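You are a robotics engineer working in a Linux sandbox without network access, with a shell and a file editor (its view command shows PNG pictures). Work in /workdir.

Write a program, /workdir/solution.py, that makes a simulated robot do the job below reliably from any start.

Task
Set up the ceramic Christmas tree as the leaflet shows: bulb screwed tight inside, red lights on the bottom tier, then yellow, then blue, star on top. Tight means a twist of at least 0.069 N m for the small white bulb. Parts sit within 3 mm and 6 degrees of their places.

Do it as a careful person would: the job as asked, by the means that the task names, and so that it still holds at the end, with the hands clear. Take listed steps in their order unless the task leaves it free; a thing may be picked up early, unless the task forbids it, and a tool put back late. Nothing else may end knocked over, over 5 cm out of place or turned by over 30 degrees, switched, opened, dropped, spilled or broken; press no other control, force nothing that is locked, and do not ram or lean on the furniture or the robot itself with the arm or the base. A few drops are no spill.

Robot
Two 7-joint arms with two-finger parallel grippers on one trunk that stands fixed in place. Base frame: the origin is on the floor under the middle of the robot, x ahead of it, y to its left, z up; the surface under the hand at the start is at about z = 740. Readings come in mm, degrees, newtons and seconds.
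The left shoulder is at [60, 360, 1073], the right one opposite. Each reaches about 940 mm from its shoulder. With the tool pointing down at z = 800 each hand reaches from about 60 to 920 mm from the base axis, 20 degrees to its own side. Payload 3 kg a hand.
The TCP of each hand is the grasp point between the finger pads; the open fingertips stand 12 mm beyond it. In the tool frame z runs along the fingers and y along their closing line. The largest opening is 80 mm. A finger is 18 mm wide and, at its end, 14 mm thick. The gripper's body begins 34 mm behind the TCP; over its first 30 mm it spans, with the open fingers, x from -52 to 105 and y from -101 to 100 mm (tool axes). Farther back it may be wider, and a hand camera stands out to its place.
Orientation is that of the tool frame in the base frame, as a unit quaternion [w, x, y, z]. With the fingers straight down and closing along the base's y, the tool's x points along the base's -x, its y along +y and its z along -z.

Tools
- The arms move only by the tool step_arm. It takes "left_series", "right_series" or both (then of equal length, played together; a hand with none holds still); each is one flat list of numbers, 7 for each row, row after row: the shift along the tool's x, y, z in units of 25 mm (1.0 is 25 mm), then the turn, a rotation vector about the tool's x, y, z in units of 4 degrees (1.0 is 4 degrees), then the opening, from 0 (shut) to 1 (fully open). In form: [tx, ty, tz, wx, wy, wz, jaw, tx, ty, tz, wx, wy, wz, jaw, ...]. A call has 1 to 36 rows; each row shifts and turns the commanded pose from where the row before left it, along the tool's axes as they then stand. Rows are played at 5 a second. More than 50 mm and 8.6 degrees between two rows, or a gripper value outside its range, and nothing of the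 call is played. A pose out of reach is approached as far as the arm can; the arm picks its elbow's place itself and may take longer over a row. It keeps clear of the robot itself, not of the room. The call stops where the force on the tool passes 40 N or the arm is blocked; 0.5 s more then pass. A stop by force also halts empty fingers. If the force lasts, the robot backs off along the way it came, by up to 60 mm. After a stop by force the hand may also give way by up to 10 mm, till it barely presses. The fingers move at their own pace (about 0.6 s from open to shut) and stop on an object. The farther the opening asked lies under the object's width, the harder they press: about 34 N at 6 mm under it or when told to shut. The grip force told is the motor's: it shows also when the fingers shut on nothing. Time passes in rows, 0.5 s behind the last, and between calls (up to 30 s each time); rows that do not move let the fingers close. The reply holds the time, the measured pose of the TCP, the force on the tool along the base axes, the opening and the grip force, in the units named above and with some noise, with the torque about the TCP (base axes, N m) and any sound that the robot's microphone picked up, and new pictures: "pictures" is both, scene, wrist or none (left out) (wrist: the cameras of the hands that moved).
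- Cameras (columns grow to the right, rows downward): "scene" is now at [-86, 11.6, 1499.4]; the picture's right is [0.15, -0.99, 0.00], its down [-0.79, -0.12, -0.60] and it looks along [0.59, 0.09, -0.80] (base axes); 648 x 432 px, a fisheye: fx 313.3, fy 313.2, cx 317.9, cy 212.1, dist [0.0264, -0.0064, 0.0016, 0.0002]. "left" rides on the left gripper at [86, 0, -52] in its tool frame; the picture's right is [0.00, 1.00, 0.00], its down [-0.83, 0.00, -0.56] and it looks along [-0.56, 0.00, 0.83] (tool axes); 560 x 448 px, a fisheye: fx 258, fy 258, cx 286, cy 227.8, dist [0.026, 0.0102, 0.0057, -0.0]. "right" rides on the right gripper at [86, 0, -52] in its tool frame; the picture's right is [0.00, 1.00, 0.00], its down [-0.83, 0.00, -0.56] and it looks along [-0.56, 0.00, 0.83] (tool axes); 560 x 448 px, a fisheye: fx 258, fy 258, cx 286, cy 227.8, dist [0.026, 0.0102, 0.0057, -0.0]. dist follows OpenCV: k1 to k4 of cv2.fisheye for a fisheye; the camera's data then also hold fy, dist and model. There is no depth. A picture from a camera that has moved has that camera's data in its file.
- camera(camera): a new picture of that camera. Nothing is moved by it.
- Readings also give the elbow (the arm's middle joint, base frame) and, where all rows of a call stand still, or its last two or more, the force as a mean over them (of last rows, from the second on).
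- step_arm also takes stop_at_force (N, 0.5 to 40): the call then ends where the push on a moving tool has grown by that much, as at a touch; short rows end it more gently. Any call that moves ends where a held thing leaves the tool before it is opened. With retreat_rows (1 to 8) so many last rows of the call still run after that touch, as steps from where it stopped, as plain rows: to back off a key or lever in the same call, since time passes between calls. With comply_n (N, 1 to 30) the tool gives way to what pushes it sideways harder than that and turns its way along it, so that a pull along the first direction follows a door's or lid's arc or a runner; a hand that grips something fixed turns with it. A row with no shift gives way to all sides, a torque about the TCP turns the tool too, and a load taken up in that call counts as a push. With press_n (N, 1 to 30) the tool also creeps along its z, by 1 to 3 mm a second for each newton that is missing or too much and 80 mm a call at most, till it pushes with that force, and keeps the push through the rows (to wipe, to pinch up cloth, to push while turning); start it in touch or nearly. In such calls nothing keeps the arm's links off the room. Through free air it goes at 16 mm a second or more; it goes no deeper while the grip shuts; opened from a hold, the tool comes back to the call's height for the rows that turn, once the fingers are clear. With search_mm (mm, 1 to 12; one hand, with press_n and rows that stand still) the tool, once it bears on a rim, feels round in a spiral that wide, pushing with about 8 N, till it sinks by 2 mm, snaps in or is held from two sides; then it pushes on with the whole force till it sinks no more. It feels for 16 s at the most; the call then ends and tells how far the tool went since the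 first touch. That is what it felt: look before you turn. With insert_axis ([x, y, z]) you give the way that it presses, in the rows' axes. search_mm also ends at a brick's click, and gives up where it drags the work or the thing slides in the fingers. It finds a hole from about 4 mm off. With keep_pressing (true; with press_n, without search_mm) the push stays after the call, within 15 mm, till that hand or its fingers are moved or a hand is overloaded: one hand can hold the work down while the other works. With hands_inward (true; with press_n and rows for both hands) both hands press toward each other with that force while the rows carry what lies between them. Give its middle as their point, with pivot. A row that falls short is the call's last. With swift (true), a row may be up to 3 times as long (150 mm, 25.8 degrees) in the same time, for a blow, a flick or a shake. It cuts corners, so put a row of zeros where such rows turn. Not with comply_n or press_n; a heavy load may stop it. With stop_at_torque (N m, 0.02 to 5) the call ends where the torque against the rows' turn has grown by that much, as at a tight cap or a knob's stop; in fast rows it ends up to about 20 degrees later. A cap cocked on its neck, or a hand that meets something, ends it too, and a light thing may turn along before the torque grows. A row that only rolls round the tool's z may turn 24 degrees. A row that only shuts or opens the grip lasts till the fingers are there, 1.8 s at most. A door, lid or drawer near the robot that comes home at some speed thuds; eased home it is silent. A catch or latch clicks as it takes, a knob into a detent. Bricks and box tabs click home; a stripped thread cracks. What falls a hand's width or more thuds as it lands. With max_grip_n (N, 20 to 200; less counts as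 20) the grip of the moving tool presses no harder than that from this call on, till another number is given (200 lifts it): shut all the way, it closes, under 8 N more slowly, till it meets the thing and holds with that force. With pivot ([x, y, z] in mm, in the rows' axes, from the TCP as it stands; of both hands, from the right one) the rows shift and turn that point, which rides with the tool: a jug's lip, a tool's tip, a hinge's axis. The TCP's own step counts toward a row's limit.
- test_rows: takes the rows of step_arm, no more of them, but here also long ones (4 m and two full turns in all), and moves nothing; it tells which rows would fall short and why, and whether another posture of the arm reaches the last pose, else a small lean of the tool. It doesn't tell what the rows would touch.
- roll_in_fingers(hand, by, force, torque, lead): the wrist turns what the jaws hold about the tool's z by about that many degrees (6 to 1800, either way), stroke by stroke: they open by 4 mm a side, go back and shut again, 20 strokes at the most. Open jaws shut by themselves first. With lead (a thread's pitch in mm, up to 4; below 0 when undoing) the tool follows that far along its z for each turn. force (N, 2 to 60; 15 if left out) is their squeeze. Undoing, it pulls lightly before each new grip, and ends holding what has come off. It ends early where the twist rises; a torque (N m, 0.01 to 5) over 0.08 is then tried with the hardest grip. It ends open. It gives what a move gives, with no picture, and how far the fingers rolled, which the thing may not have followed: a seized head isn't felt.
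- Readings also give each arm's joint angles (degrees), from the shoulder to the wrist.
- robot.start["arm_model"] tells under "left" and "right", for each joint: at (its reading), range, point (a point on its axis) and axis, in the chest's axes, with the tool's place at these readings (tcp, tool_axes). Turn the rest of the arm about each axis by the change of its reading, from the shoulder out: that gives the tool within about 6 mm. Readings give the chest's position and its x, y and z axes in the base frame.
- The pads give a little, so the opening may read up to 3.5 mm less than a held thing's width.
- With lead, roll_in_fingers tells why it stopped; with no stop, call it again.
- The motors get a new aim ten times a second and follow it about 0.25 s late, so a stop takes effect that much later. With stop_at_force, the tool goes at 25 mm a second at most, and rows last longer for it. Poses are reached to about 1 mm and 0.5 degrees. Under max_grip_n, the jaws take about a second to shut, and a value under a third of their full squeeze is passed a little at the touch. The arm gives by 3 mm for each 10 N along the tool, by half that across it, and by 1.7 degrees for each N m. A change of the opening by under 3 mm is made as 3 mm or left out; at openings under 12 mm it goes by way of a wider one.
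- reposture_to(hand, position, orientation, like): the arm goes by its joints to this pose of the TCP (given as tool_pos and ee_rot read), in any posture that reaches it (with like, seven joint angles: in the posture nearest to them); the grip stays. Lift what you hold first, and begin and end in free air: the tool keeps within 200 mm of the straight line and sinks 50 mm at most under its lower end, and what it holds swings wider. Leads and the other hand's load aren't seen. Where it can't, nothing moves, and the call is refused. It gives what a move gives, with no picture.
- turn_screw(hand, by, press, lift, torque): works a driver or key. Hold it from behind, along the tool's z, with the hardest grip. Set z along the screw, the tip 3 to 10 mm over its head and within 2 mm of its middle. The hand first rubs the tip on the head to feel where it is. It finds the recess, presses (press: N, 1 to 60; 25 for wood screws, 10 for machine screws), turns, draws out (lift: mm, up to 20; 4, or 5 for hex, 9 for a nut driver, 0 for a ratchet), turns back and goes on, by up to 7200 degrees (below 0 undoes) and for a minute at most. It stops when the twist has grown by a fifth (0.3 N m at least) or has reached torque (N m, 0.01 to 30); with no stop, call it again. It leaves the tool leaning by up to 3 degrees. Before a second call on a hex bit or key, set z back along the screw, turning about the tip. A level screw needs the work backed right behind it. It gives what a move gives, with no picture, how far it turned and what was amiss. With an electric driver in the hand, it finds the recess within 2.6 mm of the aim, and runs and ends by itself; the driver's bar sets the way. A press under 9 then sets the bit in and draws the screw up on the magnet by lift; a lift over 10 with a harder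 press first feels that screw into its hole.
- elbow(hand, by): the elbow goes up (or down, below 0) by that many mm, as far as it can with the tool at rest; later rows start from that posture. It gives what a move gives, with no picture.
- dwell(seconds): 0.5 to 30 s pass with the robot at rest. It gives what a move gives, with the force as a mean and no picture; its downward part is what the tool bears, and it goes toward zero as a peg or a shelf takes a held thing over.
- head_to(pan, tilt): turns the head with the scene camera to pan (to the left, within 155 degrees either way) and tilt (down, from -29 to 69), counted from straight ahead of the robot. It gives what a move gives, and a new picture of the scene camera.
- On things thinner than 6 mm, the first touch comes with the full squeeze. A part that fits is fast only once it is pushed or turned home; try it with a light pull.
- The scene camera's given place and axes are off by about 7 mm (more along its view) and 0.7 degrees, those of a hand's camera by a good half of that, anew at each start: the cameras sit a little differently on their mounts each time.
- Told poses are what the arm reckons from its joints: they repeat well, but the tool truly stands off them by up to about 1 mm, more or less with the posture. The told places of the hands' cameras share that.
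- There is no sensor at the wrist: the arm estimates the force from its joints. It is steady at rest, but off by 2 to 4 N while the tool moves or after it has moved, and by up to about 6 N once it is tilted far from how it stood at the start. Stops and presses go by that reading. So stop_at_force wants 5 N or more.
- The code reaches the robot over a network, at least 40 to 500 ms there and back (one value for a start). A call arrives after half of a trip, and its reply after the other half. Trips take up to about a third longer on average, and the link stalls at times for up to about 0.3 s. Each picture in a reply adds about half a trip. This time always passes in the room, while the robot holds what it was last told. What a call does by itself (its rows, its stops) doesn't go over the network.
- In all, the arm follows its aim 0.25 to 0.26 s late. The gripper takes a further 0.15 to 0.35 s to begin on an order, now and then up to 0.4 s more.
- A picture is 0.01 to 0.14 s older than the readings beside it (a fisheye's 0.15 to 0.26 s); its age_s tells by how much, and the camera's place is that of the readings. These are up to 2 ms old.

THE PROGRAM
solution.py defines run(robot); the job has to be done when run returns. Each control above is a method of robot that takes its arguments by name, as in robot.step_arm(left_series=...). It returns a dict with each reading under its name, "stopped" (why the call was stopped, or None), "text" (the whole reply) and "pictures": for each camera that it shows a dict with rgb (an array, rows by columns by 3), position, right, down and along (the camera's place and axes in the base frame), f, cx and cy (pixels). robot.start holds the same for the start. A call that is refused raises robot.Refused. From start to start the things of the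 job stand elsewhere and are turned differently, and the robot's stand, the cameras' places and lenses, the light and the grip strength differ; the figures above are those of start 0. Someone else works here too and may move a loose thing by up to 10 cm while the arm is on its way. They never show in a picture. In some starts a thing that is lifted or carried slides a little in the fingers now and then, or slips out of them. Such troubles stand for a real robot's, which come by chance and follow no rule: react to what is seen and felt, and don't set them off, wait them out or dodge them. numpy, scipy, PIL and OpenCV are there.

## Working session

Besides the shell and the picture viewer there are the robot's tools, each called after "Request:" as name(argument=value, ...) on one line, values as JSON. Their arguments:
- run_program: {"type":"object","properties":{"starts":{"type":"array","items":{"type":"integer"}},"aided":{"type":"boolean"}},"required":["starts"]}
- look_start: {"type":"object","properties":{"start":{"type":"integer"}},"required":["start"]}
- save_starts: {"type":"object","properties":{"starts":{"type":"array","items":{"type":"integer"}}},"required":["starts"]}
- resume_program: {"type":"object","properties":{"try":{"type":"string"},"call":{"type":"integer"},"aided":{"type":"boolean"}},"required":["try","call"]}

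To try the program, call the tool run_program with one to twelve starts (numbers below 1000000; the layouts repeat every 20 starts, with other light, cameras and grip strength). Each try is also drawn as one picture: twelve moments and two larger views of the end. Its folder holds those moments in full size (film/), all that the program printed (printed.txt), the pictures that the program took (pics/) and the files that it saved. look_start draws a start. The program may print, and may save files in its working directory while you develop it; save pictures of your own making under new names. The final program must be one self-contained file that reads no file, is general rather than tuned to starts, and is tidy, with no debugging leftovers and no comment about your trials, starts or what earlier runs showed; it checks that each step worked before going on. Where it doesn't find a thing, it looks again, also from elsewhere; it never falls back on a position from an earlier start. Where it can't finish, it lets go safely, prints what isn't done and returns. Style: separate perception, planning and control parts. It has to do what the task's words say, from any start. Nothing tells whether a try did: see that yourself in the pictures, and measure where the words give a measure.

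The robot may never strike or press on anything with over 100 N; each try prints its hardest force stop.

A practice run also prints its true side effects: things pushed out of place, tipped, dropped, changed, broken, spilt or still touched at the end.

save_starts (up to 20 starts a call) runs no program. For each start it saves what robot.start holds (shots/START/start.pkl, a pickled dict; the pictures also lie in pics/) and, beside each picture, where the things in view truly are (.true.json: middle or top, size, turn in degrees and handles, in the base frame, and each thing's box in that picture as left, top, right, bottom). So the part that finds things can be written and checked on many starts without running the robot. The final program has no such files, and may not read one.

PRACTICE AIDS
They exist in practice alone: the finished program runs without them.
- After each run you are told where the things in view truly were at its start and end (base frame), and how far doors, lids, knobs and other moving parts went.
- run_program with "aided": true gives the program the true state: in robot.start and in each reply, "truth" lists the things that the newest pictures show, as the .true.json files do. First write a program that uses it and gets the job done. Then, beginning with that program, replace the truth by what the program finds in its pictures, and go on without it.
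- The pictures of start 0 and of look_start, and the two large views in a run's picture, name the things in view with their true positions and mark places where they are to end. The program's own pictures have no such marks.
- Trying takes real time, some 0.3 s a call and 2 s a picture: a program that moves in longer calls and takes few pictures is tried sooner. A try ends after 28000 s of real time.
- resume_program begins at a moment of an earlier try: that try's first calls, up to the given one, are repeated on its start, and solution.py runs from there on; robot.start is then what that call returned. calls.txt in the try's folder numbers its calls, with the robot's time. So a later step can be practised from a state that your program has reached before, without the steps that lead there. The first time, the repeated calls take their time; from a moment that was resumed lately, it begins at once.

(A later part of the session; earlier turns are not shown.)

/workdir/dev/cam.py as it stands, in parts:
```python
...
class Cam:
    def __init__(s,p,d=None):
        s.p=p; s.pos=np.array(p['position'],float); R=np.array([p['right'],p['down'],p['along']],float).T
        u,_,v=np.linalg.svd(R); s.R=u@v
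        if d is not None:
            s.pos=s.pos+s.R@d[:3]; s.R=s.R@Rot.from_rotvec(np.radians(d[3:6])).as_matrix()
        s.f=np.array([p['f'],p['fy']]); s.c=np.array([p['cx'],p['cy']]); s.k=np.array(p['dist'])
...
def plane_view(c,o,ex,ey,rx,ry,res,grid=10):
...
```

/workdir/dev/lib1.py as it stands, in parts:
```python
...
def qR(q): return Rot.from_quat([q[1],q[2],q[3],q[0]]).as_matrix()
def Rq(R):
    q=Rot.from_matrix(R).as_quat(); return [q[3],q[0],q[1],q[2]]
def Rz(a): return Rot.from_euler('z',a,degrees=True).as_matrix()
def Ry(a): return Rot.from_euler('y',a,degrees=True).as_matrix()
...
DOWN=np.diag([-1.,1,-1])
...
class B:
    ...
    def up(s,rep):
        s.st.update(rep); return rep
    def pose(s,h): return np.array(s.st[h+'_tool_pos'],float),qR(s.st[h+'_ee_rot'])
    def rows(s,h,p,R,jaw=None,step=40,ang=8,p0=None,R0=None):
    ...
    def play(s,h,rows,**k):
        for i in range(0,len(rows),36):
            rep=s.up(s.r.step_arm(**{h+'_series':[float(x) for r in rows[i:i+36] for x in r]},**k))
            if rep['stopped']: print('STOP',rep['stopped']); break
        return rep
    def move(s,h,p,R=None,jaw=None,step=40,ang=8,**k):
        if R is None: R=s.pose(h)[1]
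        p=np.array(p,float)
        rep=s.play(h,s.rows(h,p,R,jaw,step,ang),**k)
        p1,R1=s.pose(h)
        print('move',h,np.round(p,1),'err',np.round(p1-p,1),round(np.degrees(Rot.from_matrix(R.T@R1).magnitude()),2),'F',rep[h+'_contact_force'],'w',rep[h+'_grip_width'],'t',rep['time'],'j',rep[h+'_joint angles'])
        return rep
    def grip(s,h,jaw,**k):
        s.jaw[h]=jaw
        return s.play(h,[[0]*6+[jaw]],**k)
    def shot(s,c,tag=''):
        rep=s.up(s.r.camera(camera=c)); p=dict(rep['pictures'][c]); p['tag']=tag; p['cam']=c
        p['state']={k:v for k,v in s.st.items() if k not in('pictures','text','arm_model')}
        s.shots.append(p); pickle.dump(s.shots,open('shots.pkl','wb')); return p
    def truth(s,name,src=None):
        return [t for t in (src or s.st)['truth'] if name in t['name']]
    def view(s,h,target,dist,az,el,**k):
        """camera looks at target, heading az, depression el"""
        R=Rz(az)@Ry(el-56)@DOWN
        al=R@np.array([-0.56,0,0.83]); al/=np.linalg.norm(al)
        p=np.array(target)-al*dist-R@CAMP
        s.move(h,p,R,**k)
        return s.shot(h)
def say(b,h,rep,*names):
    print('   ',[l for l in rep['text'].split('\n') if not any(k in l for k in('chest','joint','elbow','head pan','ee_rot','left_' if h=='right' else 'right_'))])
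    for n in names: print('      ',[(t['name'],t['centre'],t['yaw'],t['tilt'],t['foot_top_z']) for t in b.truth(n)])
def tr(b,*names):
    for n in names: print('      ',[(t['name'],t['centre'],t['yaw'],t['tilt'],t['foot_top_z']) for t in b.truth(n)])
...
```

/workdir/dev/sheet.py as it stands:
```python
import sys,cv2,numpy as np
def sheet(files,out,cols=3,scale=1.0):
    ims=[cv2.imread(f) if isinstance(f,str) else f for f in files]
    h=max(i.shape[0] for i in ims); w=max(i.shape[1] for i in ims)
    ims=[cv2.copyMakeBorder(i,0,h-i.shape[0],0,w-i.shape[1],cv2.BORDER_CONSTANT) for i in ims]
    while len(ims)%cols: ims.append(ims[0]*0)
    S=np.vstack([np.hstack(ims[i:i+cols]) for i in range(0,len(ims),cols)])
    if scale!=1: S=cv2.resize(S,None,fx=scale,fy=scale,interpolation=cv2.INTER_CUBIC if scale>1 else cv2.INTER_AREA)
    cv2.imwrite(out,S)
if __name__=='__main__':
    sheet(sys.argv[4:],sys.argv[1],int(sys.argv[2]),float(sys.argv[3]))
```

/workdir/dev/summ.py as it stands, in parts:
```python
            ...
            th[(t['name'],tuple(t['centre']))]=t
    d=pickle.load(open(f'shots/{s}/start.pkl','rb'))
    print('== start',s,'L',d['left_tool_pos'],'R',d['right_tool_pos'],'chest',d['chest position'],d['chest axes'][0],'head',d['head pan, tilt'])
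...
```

View /workdir/dev/a.png

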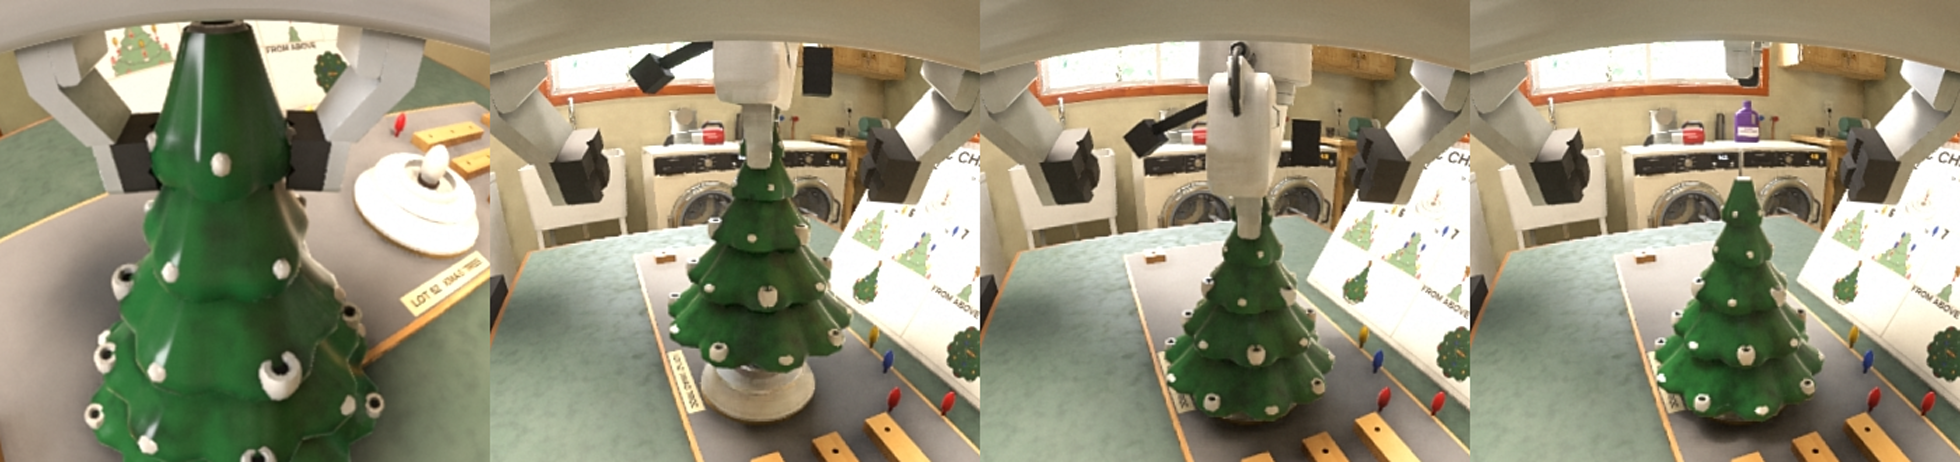

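```bash
cd /workdir; tail -1 runs/009_start0/calls.txt; cat dev/lib1.py > solution.py; cat >> solution.py <<'E'
def run(robot):
    b=B(robot)
    b.move('left',[480,300,1080],Rz(-45)@DOWN,jaw=1)
    R=Rz(43.6)@Ry(-30)@DOWN
    P=np.array([434,-302,764.])
    b.move('right',P+[0,0,100],R,jaw=0.4)
    for d in ([0,0,45],[20,-20,45],[-20,20,45]):
        b.move('right',P+d,R); b.shot('right','peg')
    b.move('right',P+[0,0,45],R);b.move('right',P,R,step=10); b.move('right',P,R); b.shot('right')
    say(b,'right',b.grip('right',0,max_grip_n=20)); b.shot('right')
    b.move('right',P+[0,0,100],R); b.shot('right'); tr(b,'red')
    H=np.array([493.6,-63.8,801])
    for d in ([-20,-20,60],[20,-20,50],[-20,20,50],[0,0,45],[0,0,29]):
        b.move('right',H+d,R); b.shot('right','hole')
    b.move('right',H+[0,0,29],R)
    tr(b,'red')
    b.move('left',[380,150,1000],Rz(-50)@DOWN)
    b.view('left',H,270,-55,18)
E
```

```text
83 202.6 s camera
```

Request:
resume_program(try="009_start0", call=83, aided=true)

```text
start 0: the program ran to its end; ended at 232 s after 30 calls; force stops 0; side effects: xt red4 is still touched; picture: runs/010_start0/film.png
truly, at the start (base frame, mm): tree base middle [552.0, -7.0, 770.0], turned -117.0 degrees; ceramic tree middle [494.0, 219.0, 842.0], turned 27.0 degrees; red peg light middle [476.0, -182.0, 766.0], turned 146.0 degrees; red peg light middle [717.0, -135.0, 766.0], turned -9.0 degrees; red peg light middle [642.0, -395.0, 757.0], turned 80.0 degrees; red peg light middle [665.0, -102.0, 766.0], turned -177.0 degrees; red peg light middle [434.0, -302.0, 757.0], turned 46.0 degrees; yellow peg light middle [494.0, -133.0, 766.0], turned 51.0 degrees; yellow peg light middle [498.0, -396.0, 757.0], turned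 -76.0 degrees; yellow peg light middle [717.0, 1.0, 766.0], turned -162.0 degrees; yellow peg light middle [552.0, -320.0, 766.0], turned -100.0 degrees; blue peg light middle [456.0, -140.0, 757.0], turned 53.0 degrees; blue peg light middle [701.0, -48.0, 766.0], turned 36.0 degrees; blue peg light middle [487.0, -227.0, 766.0], turned -99.0 degrees; orange star middle [640.0, -330.0, 780.0], turned -90.0 degrees; small white bulb middle [675.0, 197.0, 759.0], turned 1.0 degrees
truly, at the end (base frame, mm): tree base middle [552.0, -7.0, 770.0], turned -117.0 degrees; ceramic tree middle [553.0, -8.0, 876.0], turned 26.0 degrees; red peg light middle [476.0, -182.0, 766.0], turned 146.0 degrees; red peg light middle [717.0, -135.0, 766.0], turned -9.0 degrees; red peg light middle [642.0, -395.0, 757.0], turned 80.0 degrees; red peg light middle [665.0, -102.0, 766.0], turned -177.0 degrees; red peg light middle [494.0, -64.0, 823.0], turned 46.0 degrees; yellow peg light middle [494.0, -133.0, 766.0], turned 51.0 degrees; yellow peg light middle [498.0, -396.0, 757.0], turned -76.0 degrees; yellow peg light middle [717.0, 1.0, 766.0], turned -162.0 degrees; yellow peg light middle [552.0, -320.0, 766.0], turned -100.0 degrees; blue peg light middle [456.0, -140.0, 757.0], turned 53.0 degrees; blue peg light middle [487.0, -227.0, 766.0], turned -99.0 degrees; orange star middle [640.0, -330.0, 780.0], turned -90.0 degrees; grey felt board middle [590.0, 30.0, 752.0], turned -90.0 degrees; christmas tree leaflet middle [863.0, 4.0, 873.0], turned -88.0 degrees
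-25.7, 154.7, 118.6, 21.8, -145.9]
move right [ 434. -302.  764.] err [ 0.1 -0.5  0.1] 0.5 F [1.5, 1.1, 2.2] w 32.2 t 213.3 j [37.9, 20.7, -25.8, 151.4, 127.4, 28.1, -153.6]
move right [ 434. -302.  764.] err [-0.3  0.2  0.1] 0.05 F [0.0, 0.6, 0.7] w 32.2 t 214.2 j [37.7, 20.6, -25.7, 151.5, 127.0, 28.5, -153.1]
    ['time: 216.6', 'right_tool_pos: [433.7, -301.7, 764.1]', 'right_contact_force: [0.0, 0.6, 0.7]', 'right_mean force: [-0.1, 0.57, 0.68]', 'right_ft_torque: [0.07, -0.09, -0.03]', 'right_grip_width: 11.1', 'right_finger_force: 15.7']
move right [ 434. -302.  864.] err [ 0.4 -0.3 -0.3] 0.14 F [1.1, 0.3, -0.9] w 11.1 t 218.2 j [38.0, -2.5, -24.7, 159.1, 102.8, 14.0, -130.5]
       [('red peg light', [476.0, -182.0, 766.0], 146.0, 0, [749.0, 782.0]), ('red peg light', [717.0, -135.0, 766.0], -9.0, 0, [749.0, 782.0]), ('red peg light', [642.0, -395.0, 757.0], 80.0, 0, [740.0, 774.0]), ('red peg light', [665.0, -102.0, 766.0], -177.0, 0, [749.0, 782.0]), ('red peg light', [435.0, -303.0, 857.0], 46.0, 0, [840.0, 873.0])]
move right [473.6 -83.8 861. ] err [-0.5  0.1  0.4] 0.36 F [-0.7, 0.4, -0.5] w 11.1 t 220.6 j [50.6, 15.2, -8.2, 136.1, 116.8, 2.9, -116.4]
move right [513.6 -83.8 851. ] err [0.2 0.1 0.9] 0.18 F [1.1, -0.1, 0.0] w 11.1 t 222.1 j [46.8, 19.9, -7.4, 131.4, 107.1, 4.2, -109.1]
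move right [473.6 -43.8 851. ] err [ 0.9  0.1 -0.5] 0.08 F [0.2, -0.1, 0.2] w 11.1 t 223.6 j [53.8, 20.2, -7.5, 130.3, 118.8, 0.6, -114.8]
move right [493.6 -63.8 846. ] err [-0.5 -0.1  0.7] 0.24 F [-0.1, -1.9, 0.1] w 11.1 t 224.8 j [50.8, 20.7, -8.0, 130.7, 114.9, 2.8, -113.6]
move right [493.6 -63.8 830. ] err [ 0.1 -0.4 -0.2] 0.23 F [-0.1, 0.5, 1.2] w 11.1 t 226.1 j [52.5, 23.3, -10.4, 129.3, 119.7, 4.6, -118.3]
move right [493.6 -63.8 830. ] err [ 0.1 -0.5 -0.1] 0.23 F [0.0, 0.5, 1.1] w 11.1 t 227.3 j [52.5, 23.3, -10.3, 129.3, 119.6, 4.5, -118.3]
       [('red peg light', [476.0, -182.0, 766.0], 146.0, 0, [749.0, 782.0]), ('red peg light', [717.0, -135.0, 766.0], -9.0, 0, [749.0, 782.0]), ('red peg light', [642.0, -395.0, 757.0], 80.0, 0, [740.0, 774.0]), ('red peg light', [665.0, -102.0, 766.0], -177.0, 0, [749.0, 782.0]), ('red peg light', [494.0, -65.0, 823.0], 46.0, 0, [806.0, 839.0])]
move left [ 380.  150. 1000.] err [-1.1  0.5  0.6] 0.13 F [1.0, 0.0, 0.1] w 79.5 t 229.1 j [31.4, -23.7, 1.9, 154.4, 1.1, 49.2, -17.5]
move left [403.5  64.8 896.4] err [ 0.2 -0.9  0.3] 0.12 F [0.1, 1.5, -1.1] w 79.5 t 231.7 j [89.4, 3.6, -42.8, 146.0, 132.1, 9.5, -137.5]
```

```bash
cd /workdir; python3 - <<'E'
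import sys; sys.path.insert(0,'/workdir/dev')
from sheet import *; from cam import *
S=pickle.load(open('runs/010_start0/shots.pkl','rb'))
im=[cv2.rotate(s['rgb'][...,::-1].copy(),cv2.ROTATE_180) for s in S]
sheet([im[i][50:290,170:390] for i in (0,3,4,5,7,9,10)]+[im[11][100:340,170:390]],'dev/a.png',4,2.2)
E
```

```text
(no output)
```

View /workdir/dev/a.png

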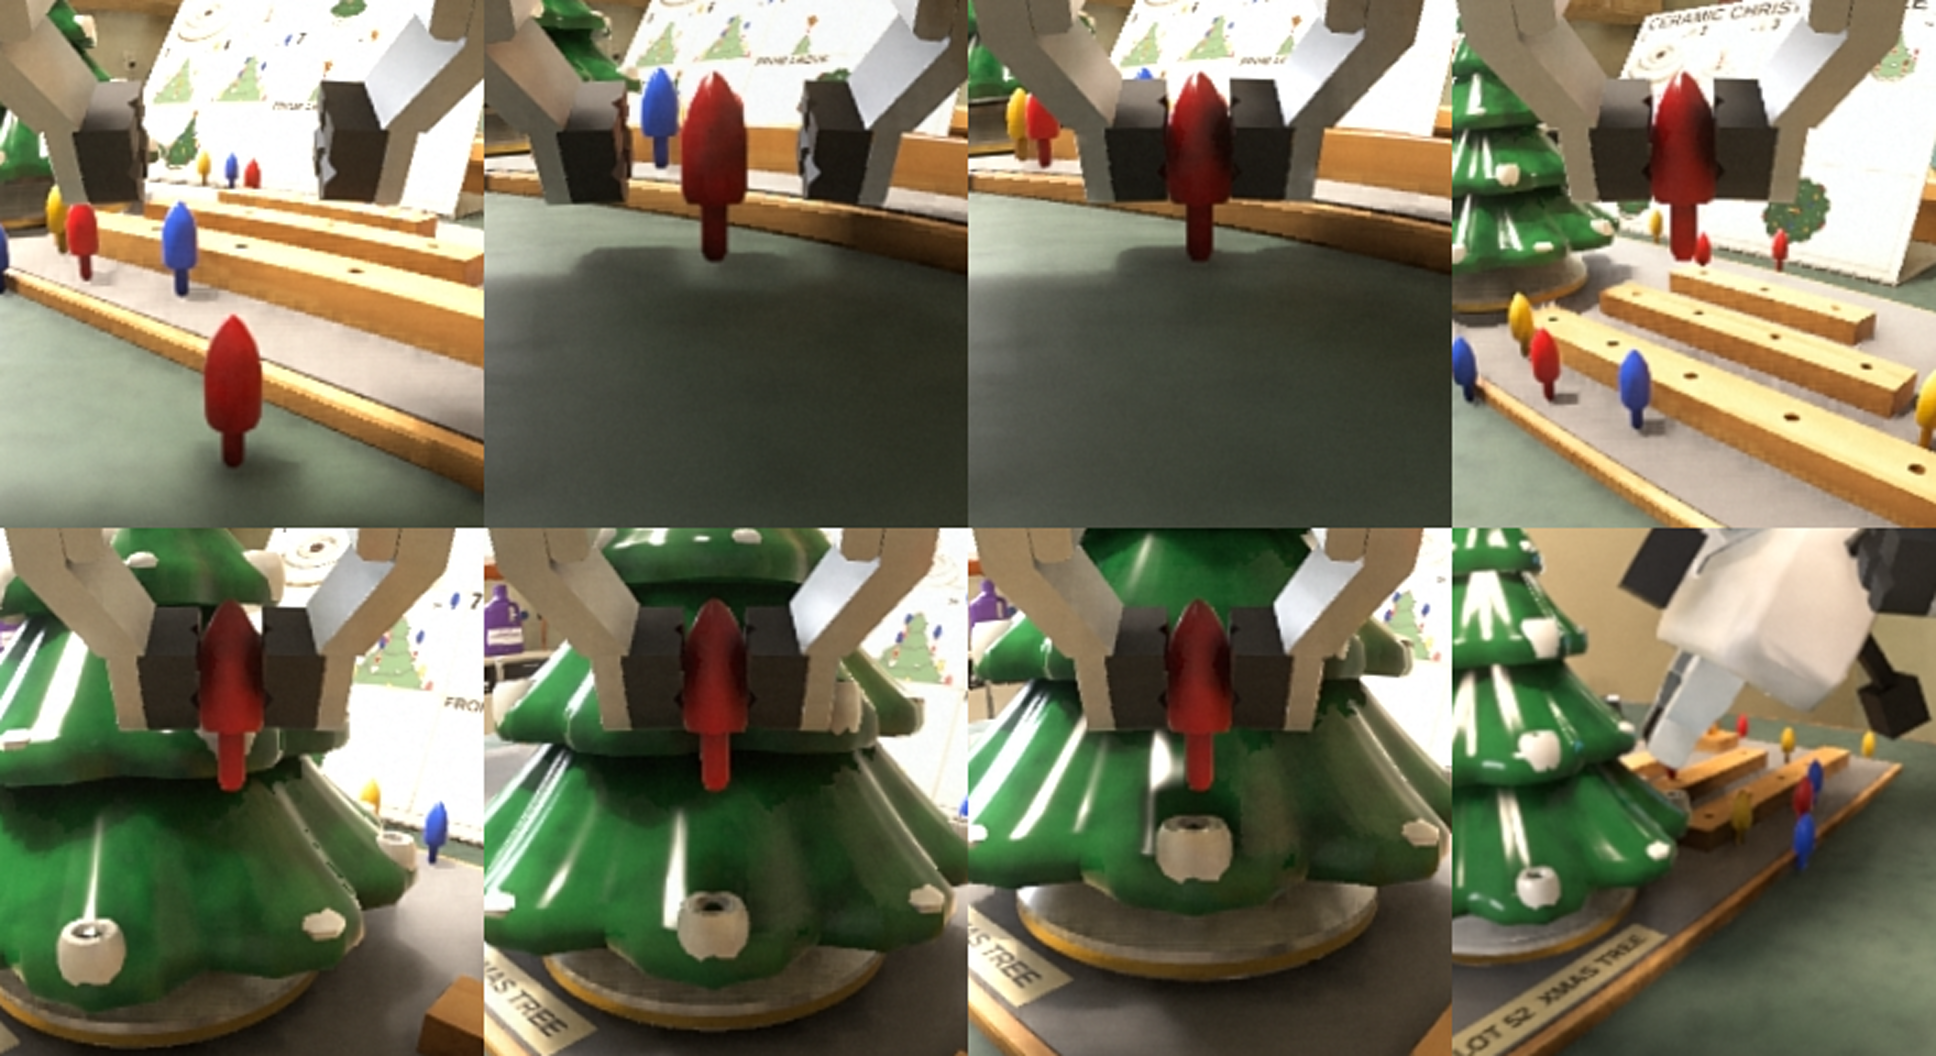

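```bash
cd /workdir; tail -1 runs/010_start0/calls.txt; cat dev/lib1.py > solution.py; cat >> solution.py <<'E'
def run(robot):
    b=B(robot); b.jaw['right']=0
    R=Rz(43.6)@Ry(-30)@DOWN
    H=np.array([493.6,-63.8,801]); u=Rz(43.6)[:,0]; v=Rz(43.6)[:,1]
    def peg(): return [(t['centre'],t['tilt'],t['foot_top_z']) for t in b.truth('red') if t['centre'][2]>790],[(t['centre'],t['tilt'],t['yaw']) for t in b.truth('tree')]
    for du,dv in [(0,0),(0,1),(0,2),(0,-1),(0,-2),(1,0),(2,0),(-1,0),(-2,0),(0,3),(3,0),(-3,0),(0,0)]:
        p=H+du*u+dv*v
        b.play('right',b.rows('right',p+[0,0,29],R)+[[0]*7]*2); b.play('right',b.rows('right',p+[0,0,29],R)+[[0]*7]*2); f0=np.array(b.st['right_mean force']); e0=b.pose('right')[0]-p
        b.play('right',b.rows('right',p+[0,0,19],R,step=2)+[[0]*7]*3,pictures='wrist'); f1=np.array(b.st['right_mean force']); e1=b.pose('right')[0]-p
        print(du,dv,'hover',np.round([e0@u,e0@v,e0[2]],1),'down',np.round([e1@u,e1@v,e1[2]],1),'dF',np.round([(f1-f0)@u,(f1-f0)@v,(f1-f0)[2]],1),peg(),b.st['stopped'])
        b.play('right',b.rows('right',p+[0,0,29],R,step=3))
    b.shot('right')
    for z in (19,17,16,15,14,13):
        b.play('right',b.rows('right',p+[0,0,z],R,step=2)+[[0]*7]*3,pictures='wrist'); print(z,b.pose('right')[0],b.st['right_mean force'],peg(),b.st['stopped'],b.st['text'].split('\n')[-2:])
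    b.shot('right')
    b.grip('right',0.3); b.shot('right'); print(peg())
    b.move('right',p+[0,0,14]-R[:,2]*50); b.shot('right'); b.shot('left'); print(peg())
E
```

```text
113 231.9 s camera
```

Request:
resume_program(try="010_start0", call=113, aided=true)

```text
start 0: the program ran to its end; ended at 334 s after 65 calls; force stops 0; side effects: none; picture: runs/011_start0/film.png
truly, at the start (base frame, mm): tree base middle [552.0, -7.0, 770.0], turned -117.0 degrees; ceramic tree middle [494.0, 219.0, 842.0], turned 27.0 degrees; red peg light middle [476.0, -182.0, 766.0], turned 146.0 degrees; red peg light middle [717.0, -135.0, 766.0], turned -9.0 degrees; red peg light middle [642.0, -395.0, 757.0], turned 80.0 degrees; red peg light middle [665.0, -102.0, 766.0], turned -177.0 degrees; red peg light middle [434.0, -302.0, 757.0], turned 46.0 degrees; yellow peg light middle [494.0, -133.0, 766.0], turned 51.0 degrees; yellow peg light middle [498.0, -396.0, 757.0], turned -76.0 degrees; yellow peg light middle [717.0, 1.0, 766.0], turned -162.0 degrees; yellow peg light middle [552.0, -320.0, 766.0], turned -100.0 degrees; blue peg light middle [456.0, -140.0, 757.0], turned 53.0 degrees; blue peg light middle [701.0, -48.0, 766.0], turned 36.0 degrees; blue peg light middle [487.0, -227.0, 766.0], turned -99.0 degrees; orange star middle [640.0, -330.0, 780.0], turned -90.0 degrees; small white bulb middle [675.0, 197.0, 759.0], turned 1.0 degrees
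truly, at the end (base frame, mm): tree base middle [552.0, -7.0, 770.0], turned -117.0 degrees; ceramic tree middle [553.0, -8.0, 876.0], turned 26.0 degrees; red peg light middle [476.0, -182.0, 766.0], turned 146.0 degrees; red peg light middle [717.0, -135.0, 766.0], turned -9.0 degrees; red peg light middle [665.0, -102.0, 766.0], turned -177.0 degrees; red peg light middle [493.0, -65.0, 805.0], turned 47.0 degrees; yellow peg light middle [494.0, -133.0, 766.0], turned 51.0 degrees; yellow peg light middle [498.0, -396.0, 757.0], turned -76.0 degrees; yellow peg light middle [717.0, 1.0, 766.0], turned -162.0 degrees; yellow peg light middle [552.0, -320.0, 766.0], turned -100.0 degrees; blue peg light middle [456.0, -140.0, 757.0], turned 53.0 degrees; blue peg light middle [701.0, -48.0, 766.0], turned 36.0 degrees; blue peg light middle [487.0, -227.0, 766.0], turned -99.0 degrees; orange star middle [640.0, -330.0, 780.0], turned -90.0 degrees; grey felt board middle [590.0, 30.0, 752.0], turned -90.0 degrees; christmas tree leaflet middle [863.0, 4.0, 873.0], turned -88.0 degrees
6.0], 0, 25.0), ([863.0, 4.0, 873.0], 0, -88.0)]) None
0 0 hover [-0.1 -0.7 29.1] down [ 0.3  0.4 18.3] dF [ 0.3 -0.7  2.9] ([([493.0, -64.0, 812.0], 3, [795.0, 829.0])], [([552.0, -7.0, 770.0], 0, -117.0), ([553.0, -8.0, 876.0], 0, 26.0), ([863.0, 4.0, 873.0], 0, -88.0)]) None
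19 [493.2 -63.9 819.8] [-0.66, 0.65, -0.35] ([([493.0, -64.0, 813.0], 3, [796.0, 830.0])], [([552.0, -7.0, 770.0], 0, -117.0), ([553.0, -8.0, 876.0], 0, 26.0), ([863.0, 4.0, 873.0], 0, -88.0)]) None ['chest axes: [[1.0, 0.0, 0.0], [0.0, 1.0, 0.0], [0.0, 0.0, 1.0]]', 'head pan, tilt: [8.5, 53.2]']
17 [493.3 -63.8 818.3] [1.43, 0.11, 1.93] ([([493.0, -64.0, 811.0], 3, [794.0, 828.0])], [([552.0, -7.0, 770.0], 0, -117.0), ([553.0, -8.0, 876.0], 0, 26.0), ([863.0, 4.0, 873.0], 0, -88.0)]) None ['chest axes: [[1.0, 0.0, 0.0], [0.0, 1.0, 0.0], [0.0, 0.0, 1.0]]', 'head pan, tilt: [8.5, 53.2]']
16 [494.1 -63.8 817.3] [-1.85, -0.34, 1.27] ([([494.0, -64.0, 810.0], 2, [793.0, 827.0])], [([552.0, -7.0, 770.0], 0, -117.0), ([553.0, -8.0, 876.0], 0, 26.0), ([863.0, 4.0, 873.0], 0, -88.0)]) None ['chest axes: [[1.0, 0.0, 0.0], [0.0, 1.0, 0.0], [0.0, 0.0, 1.0]]', 'head pan, tilt: [8.5, 53.2]']
15 [493.2 -63.7 815.5] [0.16, 0.4, 1.51] ([([493.0, -64.0, 808.0], 3, [791.0, 825.0])], [([552.0, -7.0, 770.0], 0, -117.0), ([553.0, -8.0, 876.0], 0, 26.0), ([863.0, 4.0, 873.0], 0, -88.0)]) None ['chest axes: [[1.0, 0.0, 0.0], [0.0, 1.0, 0.0], [0.0, 0.0, 1.0]]', 'head pan, tilt: [8.5, 53.2]']
14 [493.9 -64.5 815.3] [-0.19, 0.65, 0.73] ([([494.0, -65.0, 808.0], 3, [791.0, 825.0])], [([552.0, -7.0, 770.0], 0, -117.0), ([553.0, -9.0, 876.0], 0, 27.0), ([863.0, 4.0, 873.0], 0, -88.0)]) None ['chest axes: [[1.0, 0.0, 0.0], [0.0, 1.0, 0.0], [0.0, 0.0, 1.0]]', 'head pan, tilt: [8.5, 53.2]']
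13 [493.8 -63.5 814.4] [-0.22, -3.29, 0.49] ([([494.0, -64.0, 807.0], 3, [790.0, 824.0])], [([552.0, -7.0, 770.0], 0, -117.0), ([553.0, -8.0, 876.0], 0, 26.0), ([863.0, 4.0, 873.0], 0, -88.0)]) None ['chest axes: [[1.0, 0.0, 0.0], [0.0, 1.0, 0.0], [0.0, 0.0, 1.0]]', 'head pan, tilt: [8.5, 53.2]']
([([493.0, -65.0, 805.0], 0, [788.0, 821.0])], [([552.0, -7.0, 770.0], 0, -117.0), ([553.0, -8.0, 876.0], 0, 26.0), ([863.0, 4.0, 873.0], 0, -88.0)])
move right [475.5 -81.  858.3] err [-0.3 -0.1 -0.4] 0.11 F [1.2, 0.0, -0.6] w 24.1 t 332.7 j [51.7, 16.1, -9.1, 135.5, 116.0, 3.1, -115.4]
([([493.0, -65.0, 805.0], 0, [788.0, 821.0])], [([552.0, -7.0, 770.0], 0, -117.0), ([553.0, -8.0, 876.0], 0, 26.0), ([863.0, 4.0, 873.0], 0, -88.0)])
```

```bash
cd /workdir; head -14 runs/011_start0/printed.txt;  python3 - <<'E'
import sys; sys.path.insert(0,'/workdir/dev')
from sheet import *; from cam import *
S=pickle.load(open('runs/011_start0/shots.pkl','rb'))
im=[cv2.rotate(s['rgb'][...,::-1].copy(),cv2.ROTATE_180) for s in S]
sheet([im[i][50:290,170:390] for i in (0,1,2,3)],'dev/a.png',4,2)
E
```

```text
0 0 hover [-0.4 -0.4 29.3] down [-0.   0.3 19.5] dF [ 1.3 -1.1  1.6] ([([494.0, -64.0, 813.0], 0, [796.0, 830.0])], [([552.0, -7.0, 770.0], 0, -117.0), ([553.0, -8.0, 876.0], 0, 26.0), ([863.0, 4.0, 873.0], 0, -88.0)]) None
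0 1 hover [ 0.3 -0.2 29. ] down [-0.4 -0.4 19.5] dF [0.5 0.5 3. ] ([([493.0, -64.0, 813.0], 0, [796.0, 830.0])], [([552.0, -7.0, 770.0], 0, -117.0), ([553.0, -8.0, 876.0], 0, 26.0), ([863.0, 4.0, 873.0], 0, -88.0)]) None
0 2 hover [-0.2  1.2 29. ] down [-0.1 -0.1 18.9] dF [0.3 0.5 0.8] ([([492.0, -63.0, 813.0], 0, [796.0, 829.0])], [([552.0, -7.0, 770.0], 0, -117.0), ([553.0, -8.0, 876.0], 0, 26.0), ([863.0, 4.0, 873.0], 0, -88.0)]) None
0 -1 hover [ 0.2  0.1 29. ] down [-0.2 -0.1 21.3] dF [-1.2 -0.7  8. ] ([([494.0, -65.0, 815.0], 0, [798.0, 832.0])], [([552.0, -7.0, 770.0], 0, -117.0), ([552.0, -9.0, 877.0], 1, 25.0), ([863.0, 4.0, 873.0], 0, -88.0)]) None
0 -2 hover [-0.2  0.  29.3] down [ 0.1 -0.1 21.3] dF [ 0.2 -1.1  7.4] ([([495.0, -66.0, 815.0], 0, [798.0, 832.0])], [([552.0, -7.0, 770.0], 0, -117.0), ([552.0, -9.0, 877.0], 1, 25.0), ([863.0, 4.0, 873.0], 0, -88.0)]) None
1 0 hover [ 0.4  0.6 28.7] down [-0.4  0.4 20.2] dF [-2.   0.4  5.3] ([([494.0, -63.0, 814.0], 0, [797.0, 831.0])], [([552.0, -7.0, 770.0], 0, -117.0), ([553.0, -8.0, 876.0], 0, 26.0), ([863.0, 4.0, 873.0], 0, -88.0)]) None
2 0 hover [-0.3  0.2 29.6] down [-0.4 -0.  19.7] dF [-1.6 -0.5  4.2] ([([495.0, -63.0, 814.0], 3, [796.0, 831.0])], [([552.0, -7.0, 770.0], 0, -117.0), ([553.0, -8.0, 876.0], 0, 26.0), ([863.0, 4.0, 873.0], 0, -88.0)]) None
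-1 0 hover [ 0.1  0.6 30. ] down [ 0.8 -0.2 19.4] dF [1.4 1.8 1.4] ([([493.0, -64.0, 813.0], 3, [796.0, 830.0])], [([552.0, -7.0, 770.0], 0, -117.0), ([553.0, -8.0, 876.0], 0, 26.0), ([863.0, 4.0, 873.0], 0, -88.0)]) None
-2 0 hover [ 0.6  0.7 28.7] down [ 0.8  0.  20.5] dF [2.8 0.4 3.6] ([([493.0, -65.0, 814.0], 3, [797.0, 831.0])], [([552.0, -7.0, 770.0], 0, -117.0), ([553.0, -8.0, 877.0], 0, 26.0), ([863.0, 4.0, 873.0], 0, -88.0)]) None
0 3 hover [ 0.3  0.4 29. ] down [-0.3 -1.  19.1] dF [1.2 0.6 3.6] ([([492.0, -63.0, 813.0], 3, [796.0, 830.0])], [([552.0, -7.0, 770.0], 0, -117.0), ([553.0, -8.0, 876.0], 0, 26.0), ([863.0, 4.0, 873.0], 0, -88.0)]) None
3 0 hover [ 0.2 -0.1 28.8] down [ 0.8 -0.1 21.6] dF [ 1.3 -1.5  6.8] ([([496.0, -62.0, 816.0], 2, [799.0, 833.0])], [([552.0, -7.0, 770.0], 0, -117.0), ([553.0, -8.0, 876.0], 0, 25.0), ([863.0, 4.0, 873.0], 0, -88.0)]) None
-3 0 hover [ 0.1 -0.4 28.8] down [ 0.2 -0.3 21.7] dF [-0.3  0.8  6.1] ([([492.0, -66.0, 816.0], 3, [799.0, 833.0])], [([552.0, -7.0, 770.0], 0, -117.0), ([553.0, -8.0, 876.0], 0, 25.0), ([863.0, 4.0, 873.0], 0, -88.0)]) None
0 0 hover [-0.1 -0.7 29.1] down [ 0.3  0.4 18.3] dF [ 0.3 -0.7  2.9] ([([493.0, -64.0, 812.0], 3, [795.0, 829.0])], [([552.0, -7.0, 770.0], 0, -117.0), ([553.0, -8.0, 876.0], 0, 26.0), ([863.0, 4.0, 873.0], 0, -88.0)]) None
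19 [493.2 -63.9 819.8] [-0.66, 0.65, -0.35] ([([493.0, -64.0, 813.0], 3, [796.0, 830.0])], [([552.0, -7.0, 770.0], 0, -117.0), ([553.0, -8.0, 876.0], 0, 26.0), ([863.0, 4.0, 873.0], 0, -88.0)]) None ['chest axes: [[1.0, 0.0, 0.0], [0.0, 1.0, 0.0], [0.0, 0.0, 1.0]]', 'head pan, tilt: [8.5, 53.2]']
```

View /workdir/dev/a.png

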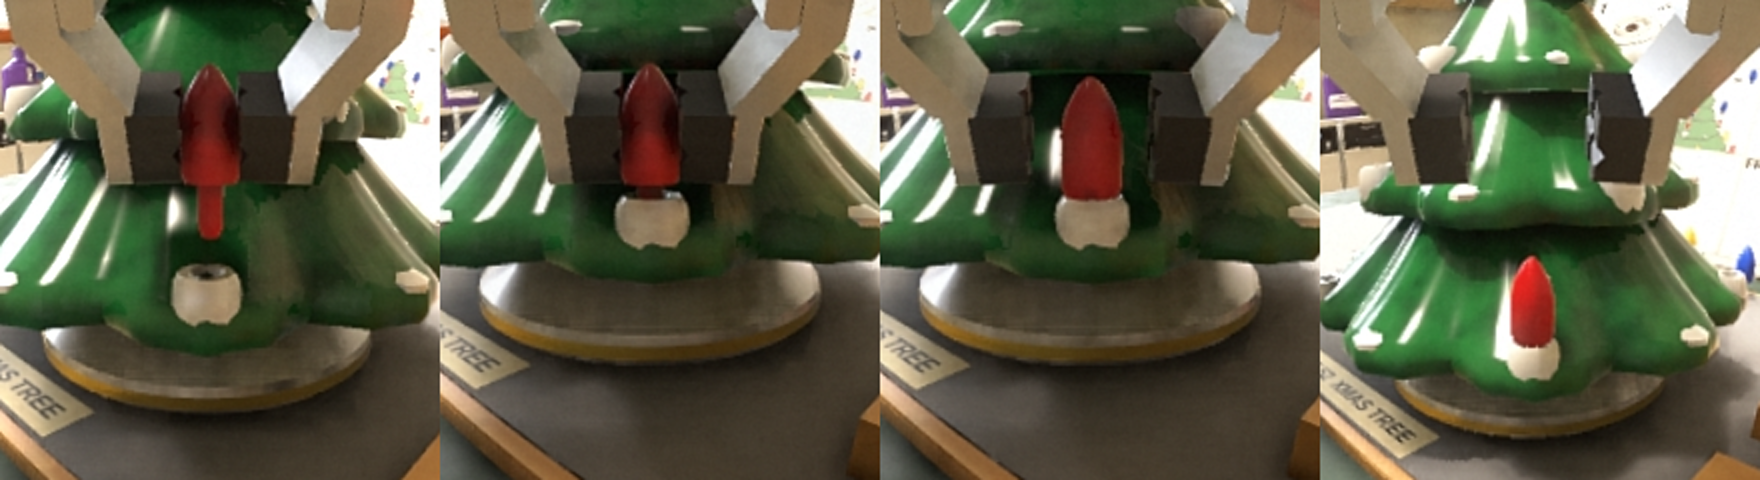

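```bash
cd /workdir; cat > dev/truth.py <<'E'
import json
def truth(s):
    th={}
    for c in ['scene','left','right']:
        for t in json.load(open(f'/workdir/shots/{s}/pics/000_{c}.true.json'))['things']:
            th[(t['name'],tuple(t['centre']))]=t
    return list(th.values())
E
python3 - <<'E'
import sys; sys.path.insert(0,'/workdir/dev')
from sheet import *; from cam import *; from truth import *
out=[]
for s in range(20):
    d=pickle.load(open(f'shots/{s}/start.pkl','rb'))
    T=truth(s)
    for t in T:
        if 'peg' in t['name'] and t['tilt']>0 or ('base' in t['name'] and t['tilt']>0):
            best=min(('left','right'),key=lambda h:np.linalg.norm(np.array(d['pictures'][h]['position'])[:2]+[40,0]-t['centre'][:2]))
            r=60 if 'peg' in t['name'] else 100
            im=plane_view(Cam(d['pictures'][best]),t['centre'],[0,-1,0],[-1,0,0],(-r,r),(-r,r),r/150,0)
            cv2.putText(im,f"{s} {t['name'][:6]} t{t['tilt']}",(3,15),0,0.6,(255,255,255),2); out.append(im)
    if any(t['name'] not in('tree base','ceramic tree','orange star','small white bulb') and 'peg' not in t['name'] for t in T): print(s,[t for t in T if 'board' in t['name'] or 'leaf' in t['name']])
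    print(s,sum('peg' in t['name'] for t in T),end=' | ')
sheet(out,'dev/a.png',6)
E
```

```text
0 12 | 1 12 | 2 12 | 3 12 | 4 12 | 5 12 | 6 12 | 7 12 | 8 12 | 9 12 | 10 12 | 11 12 | 12 12 | 13 12 | 14 12 | 15 12 | 16 12 | 17 12 | 18 12 | 19 12 | 
```

View /workdir/dev/a.png

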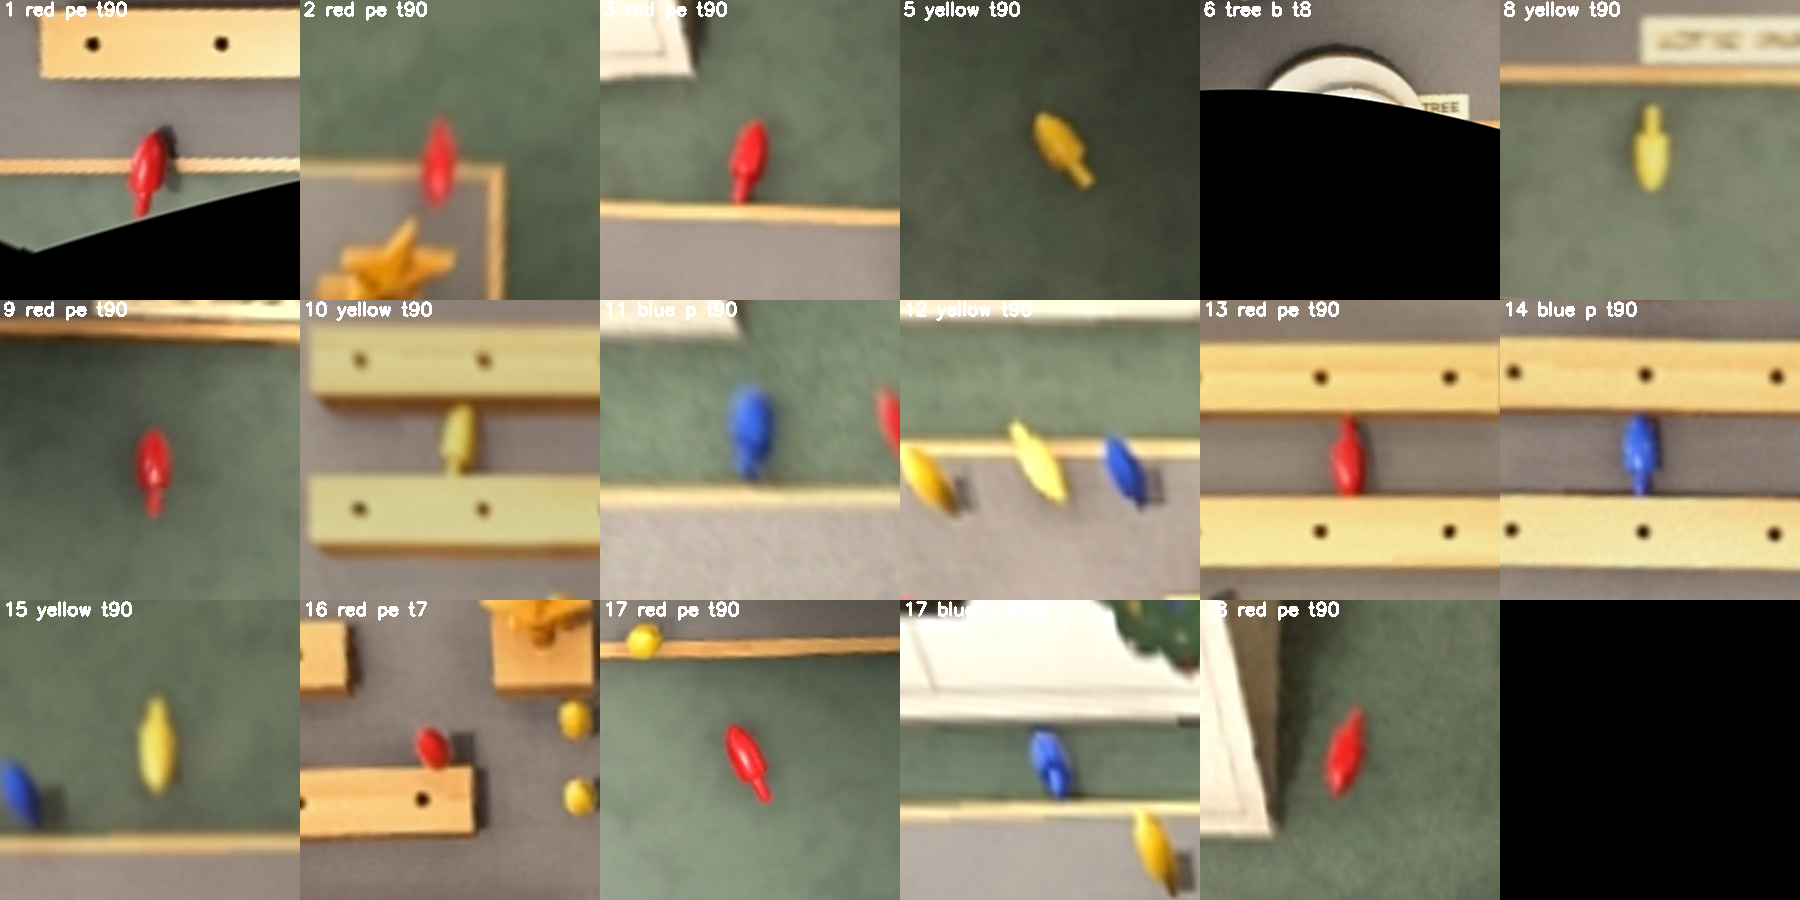

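```bash
cd /workdir; cat > dev/kin.py <<'E'
import numpy as np
from scipy.spatial.transform import Rotation as Rot
class Kin:
    def __init__(s,start,h):
        m=start['arm_model'][h]; A=np.array(start['chest axes'],float).T; o=np.array(start['chest position'])
        s.q0=np.radians(m['at']); s.lim=np.radians(m['range']); s.P=np.array(m['point'])@A.T+o
        s.W=np.array(m['axis'])@A.T; s.W/=np.linalg.norm(s.W,axis=1)[:,None]
        s.tcp=A@m['tcp']+o; s.R=A@np.array(m['tool_axes']).T
        s.K=np.array([np.cross(np.eye(3),w) for w in s.W]); s.K2=s.K@s.K
    def fk(s,q):
        d=q-s.q0; E=np.eye(3)+np.sin(d)[:,None,None]*s.K+(1-np.cos(d))[:,None,None]*s.K2
        R=np.eye(3); t=np.zeros(3); P=np.zeros((7,3)); W=np.zeros((7,3))
        for i in range(7):
            P[i]=R@s.P[i]+t; W[i]=R@s.W[i]; R=R@E[i]; t=P[i]-R@s.P[i]
        return R@s.tcp+t,R@s.R,P,W
E
python3 - <<'E'
import sys; sys.path.insert(0,'/workdir/dev')
from cam import *; from kin import *
st=pickle.load(open('shots/0/start.pkl','rb'))
S=pickle.load(open('runs/004_start0/shots.pkl','rb'))+pickle.load(open('runs/010_start0/shots.pkl','rb'))
for h in('left','right'):
    k=Kin(st,h); e=[]
    for s in S:
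        p,R,P,W=k.fk(np.radians(s['state'][h+'_joint angles'])); e.append((np.linalg.norm(p-s['state'][h+'_tool_pos']),np.degrees(Rot.from_matrix(R.T@qR(s['state'][h+'_ee_rot'])).magnitude())))
    print(h,np.max(e,0))
    p,R,P,W=k.fk(np.zeros(7)); print(P.round(1),W.round(2),p.round(1),R.round(2))
E
cat dev/lib1.py dev/kin.py > solution.py; cat >> solution.py <<'E'
import time
def run(robot):
    b=B(robot); k=Kin(robot.start,'right')
    b.move('left',[400,400,1100],DOWN)
    # commanded pose tracking
    p0,R0=b.pose('right'); rng=np.random.default_rng(0)
    for i in range(10):
        p=np.array([500,-250,950])+rng.uniform(-40,40,3)*(1 if i<6 else 0.03); R=Rz(30)@Ry(-30)@DOWN
        b.play('right',b.rows('right',p,R,p0=p0,R0=R0)); p0,R0=p,R; a=b.pose('right')
        b.up(robot.dwell(seconds=0.5)); c=b.pose('right')
        print((a[0]-p).round(1),(c[0]-p).round(1),np.degrees(Rot.from_matrix(R.T@c[1]).as_rotvec()).round(2),b.st['right_joint angles'])
    for q in ([10,10,0,120,0,50,10],[40,10,0,120,30,50,-60],[-10,20,10,130,-40,40,90],[-10,20,10,130,-40,40,95],[30,0,0,140,150,30,-180],[10,10,0,120,0,50,10],[40,10,-30,120,0,50,10]):
        p,R,_,_=k.fk(np.radians(q)); t=b.st['time']
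        try:
            rep=b.up(robot.reposture_to(hand='right',position=list(map(float,p)),orientation=list(map(float,Rq(R))),like=q))
            a=b.pose('right')
            print(q,p.round(),'->',rep['right_joint angles'],(a[0]-p).round(1),round(rep['time']-t,1),rep['stopped'],rep['text'].split('\n')[-1])
            b.play('right',[[0]*6+[1]]*3); print('    ',(b.pose('right')[0]-p).round(1),b.st['right_joint angles'])
        except robot.Refused as e: print(q,p.round(),'refused',e)
    print(robot.test_rows(right_series=[1,0,0,0,0,0,1]))
E
```

```text
left [1.11831221 0.23020162]
[[  60.1  360.1 1073. ]
 [  60.1  360.1 1073. ]
 [  60.2  360.1 1389. ]
 [ 142.7  360.1 1389. ]
 [  60.1  360.1 1773. ]
 [  60.1  360.1 1773. ]
 [ -27.9  360.1 1880. ]] [[ 0.  0. -1.]
 [ 0.  1.  0.]
 [-0.  0. -1.]
 [ 0.  1. -0.]
 [-0. -0. -1.]
 [ 0.  1.  0.]
 [-0.  0. -1.]] [ -27.8  360.1 1980. ] [[ 1.  0.  0.]
 [-0.  1. -0.]
 [-0.  0.  1.]]
right [1.14506387 0.2695441 ]
[[  59.9 -359.9 1073. ]
 [  59.9 -359.9 1073. ]
 [  59.9 -359.9 1389. ]
 [ 142.4 -359.9 1389. ]
 [  59.9 -360.  1773.1]
 [  59.9 -360.  1773.1]
 [ -28.1 -359.9 1880.1]] [[ 0.  0.  1.]
 [ 0.  1.  0.]
 [ 0.  0.  1.]
 [ 0.  1.  0.]
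 [ 0. -0.  1.]
 [ 0.  1.  0.]
 [ 0. -0.  1.]] [ -28.1 -360.  1980.1] [[ 1.  0.  0.]
 [-0.  1. -0.]
 [-0.  0.  1.]]
```

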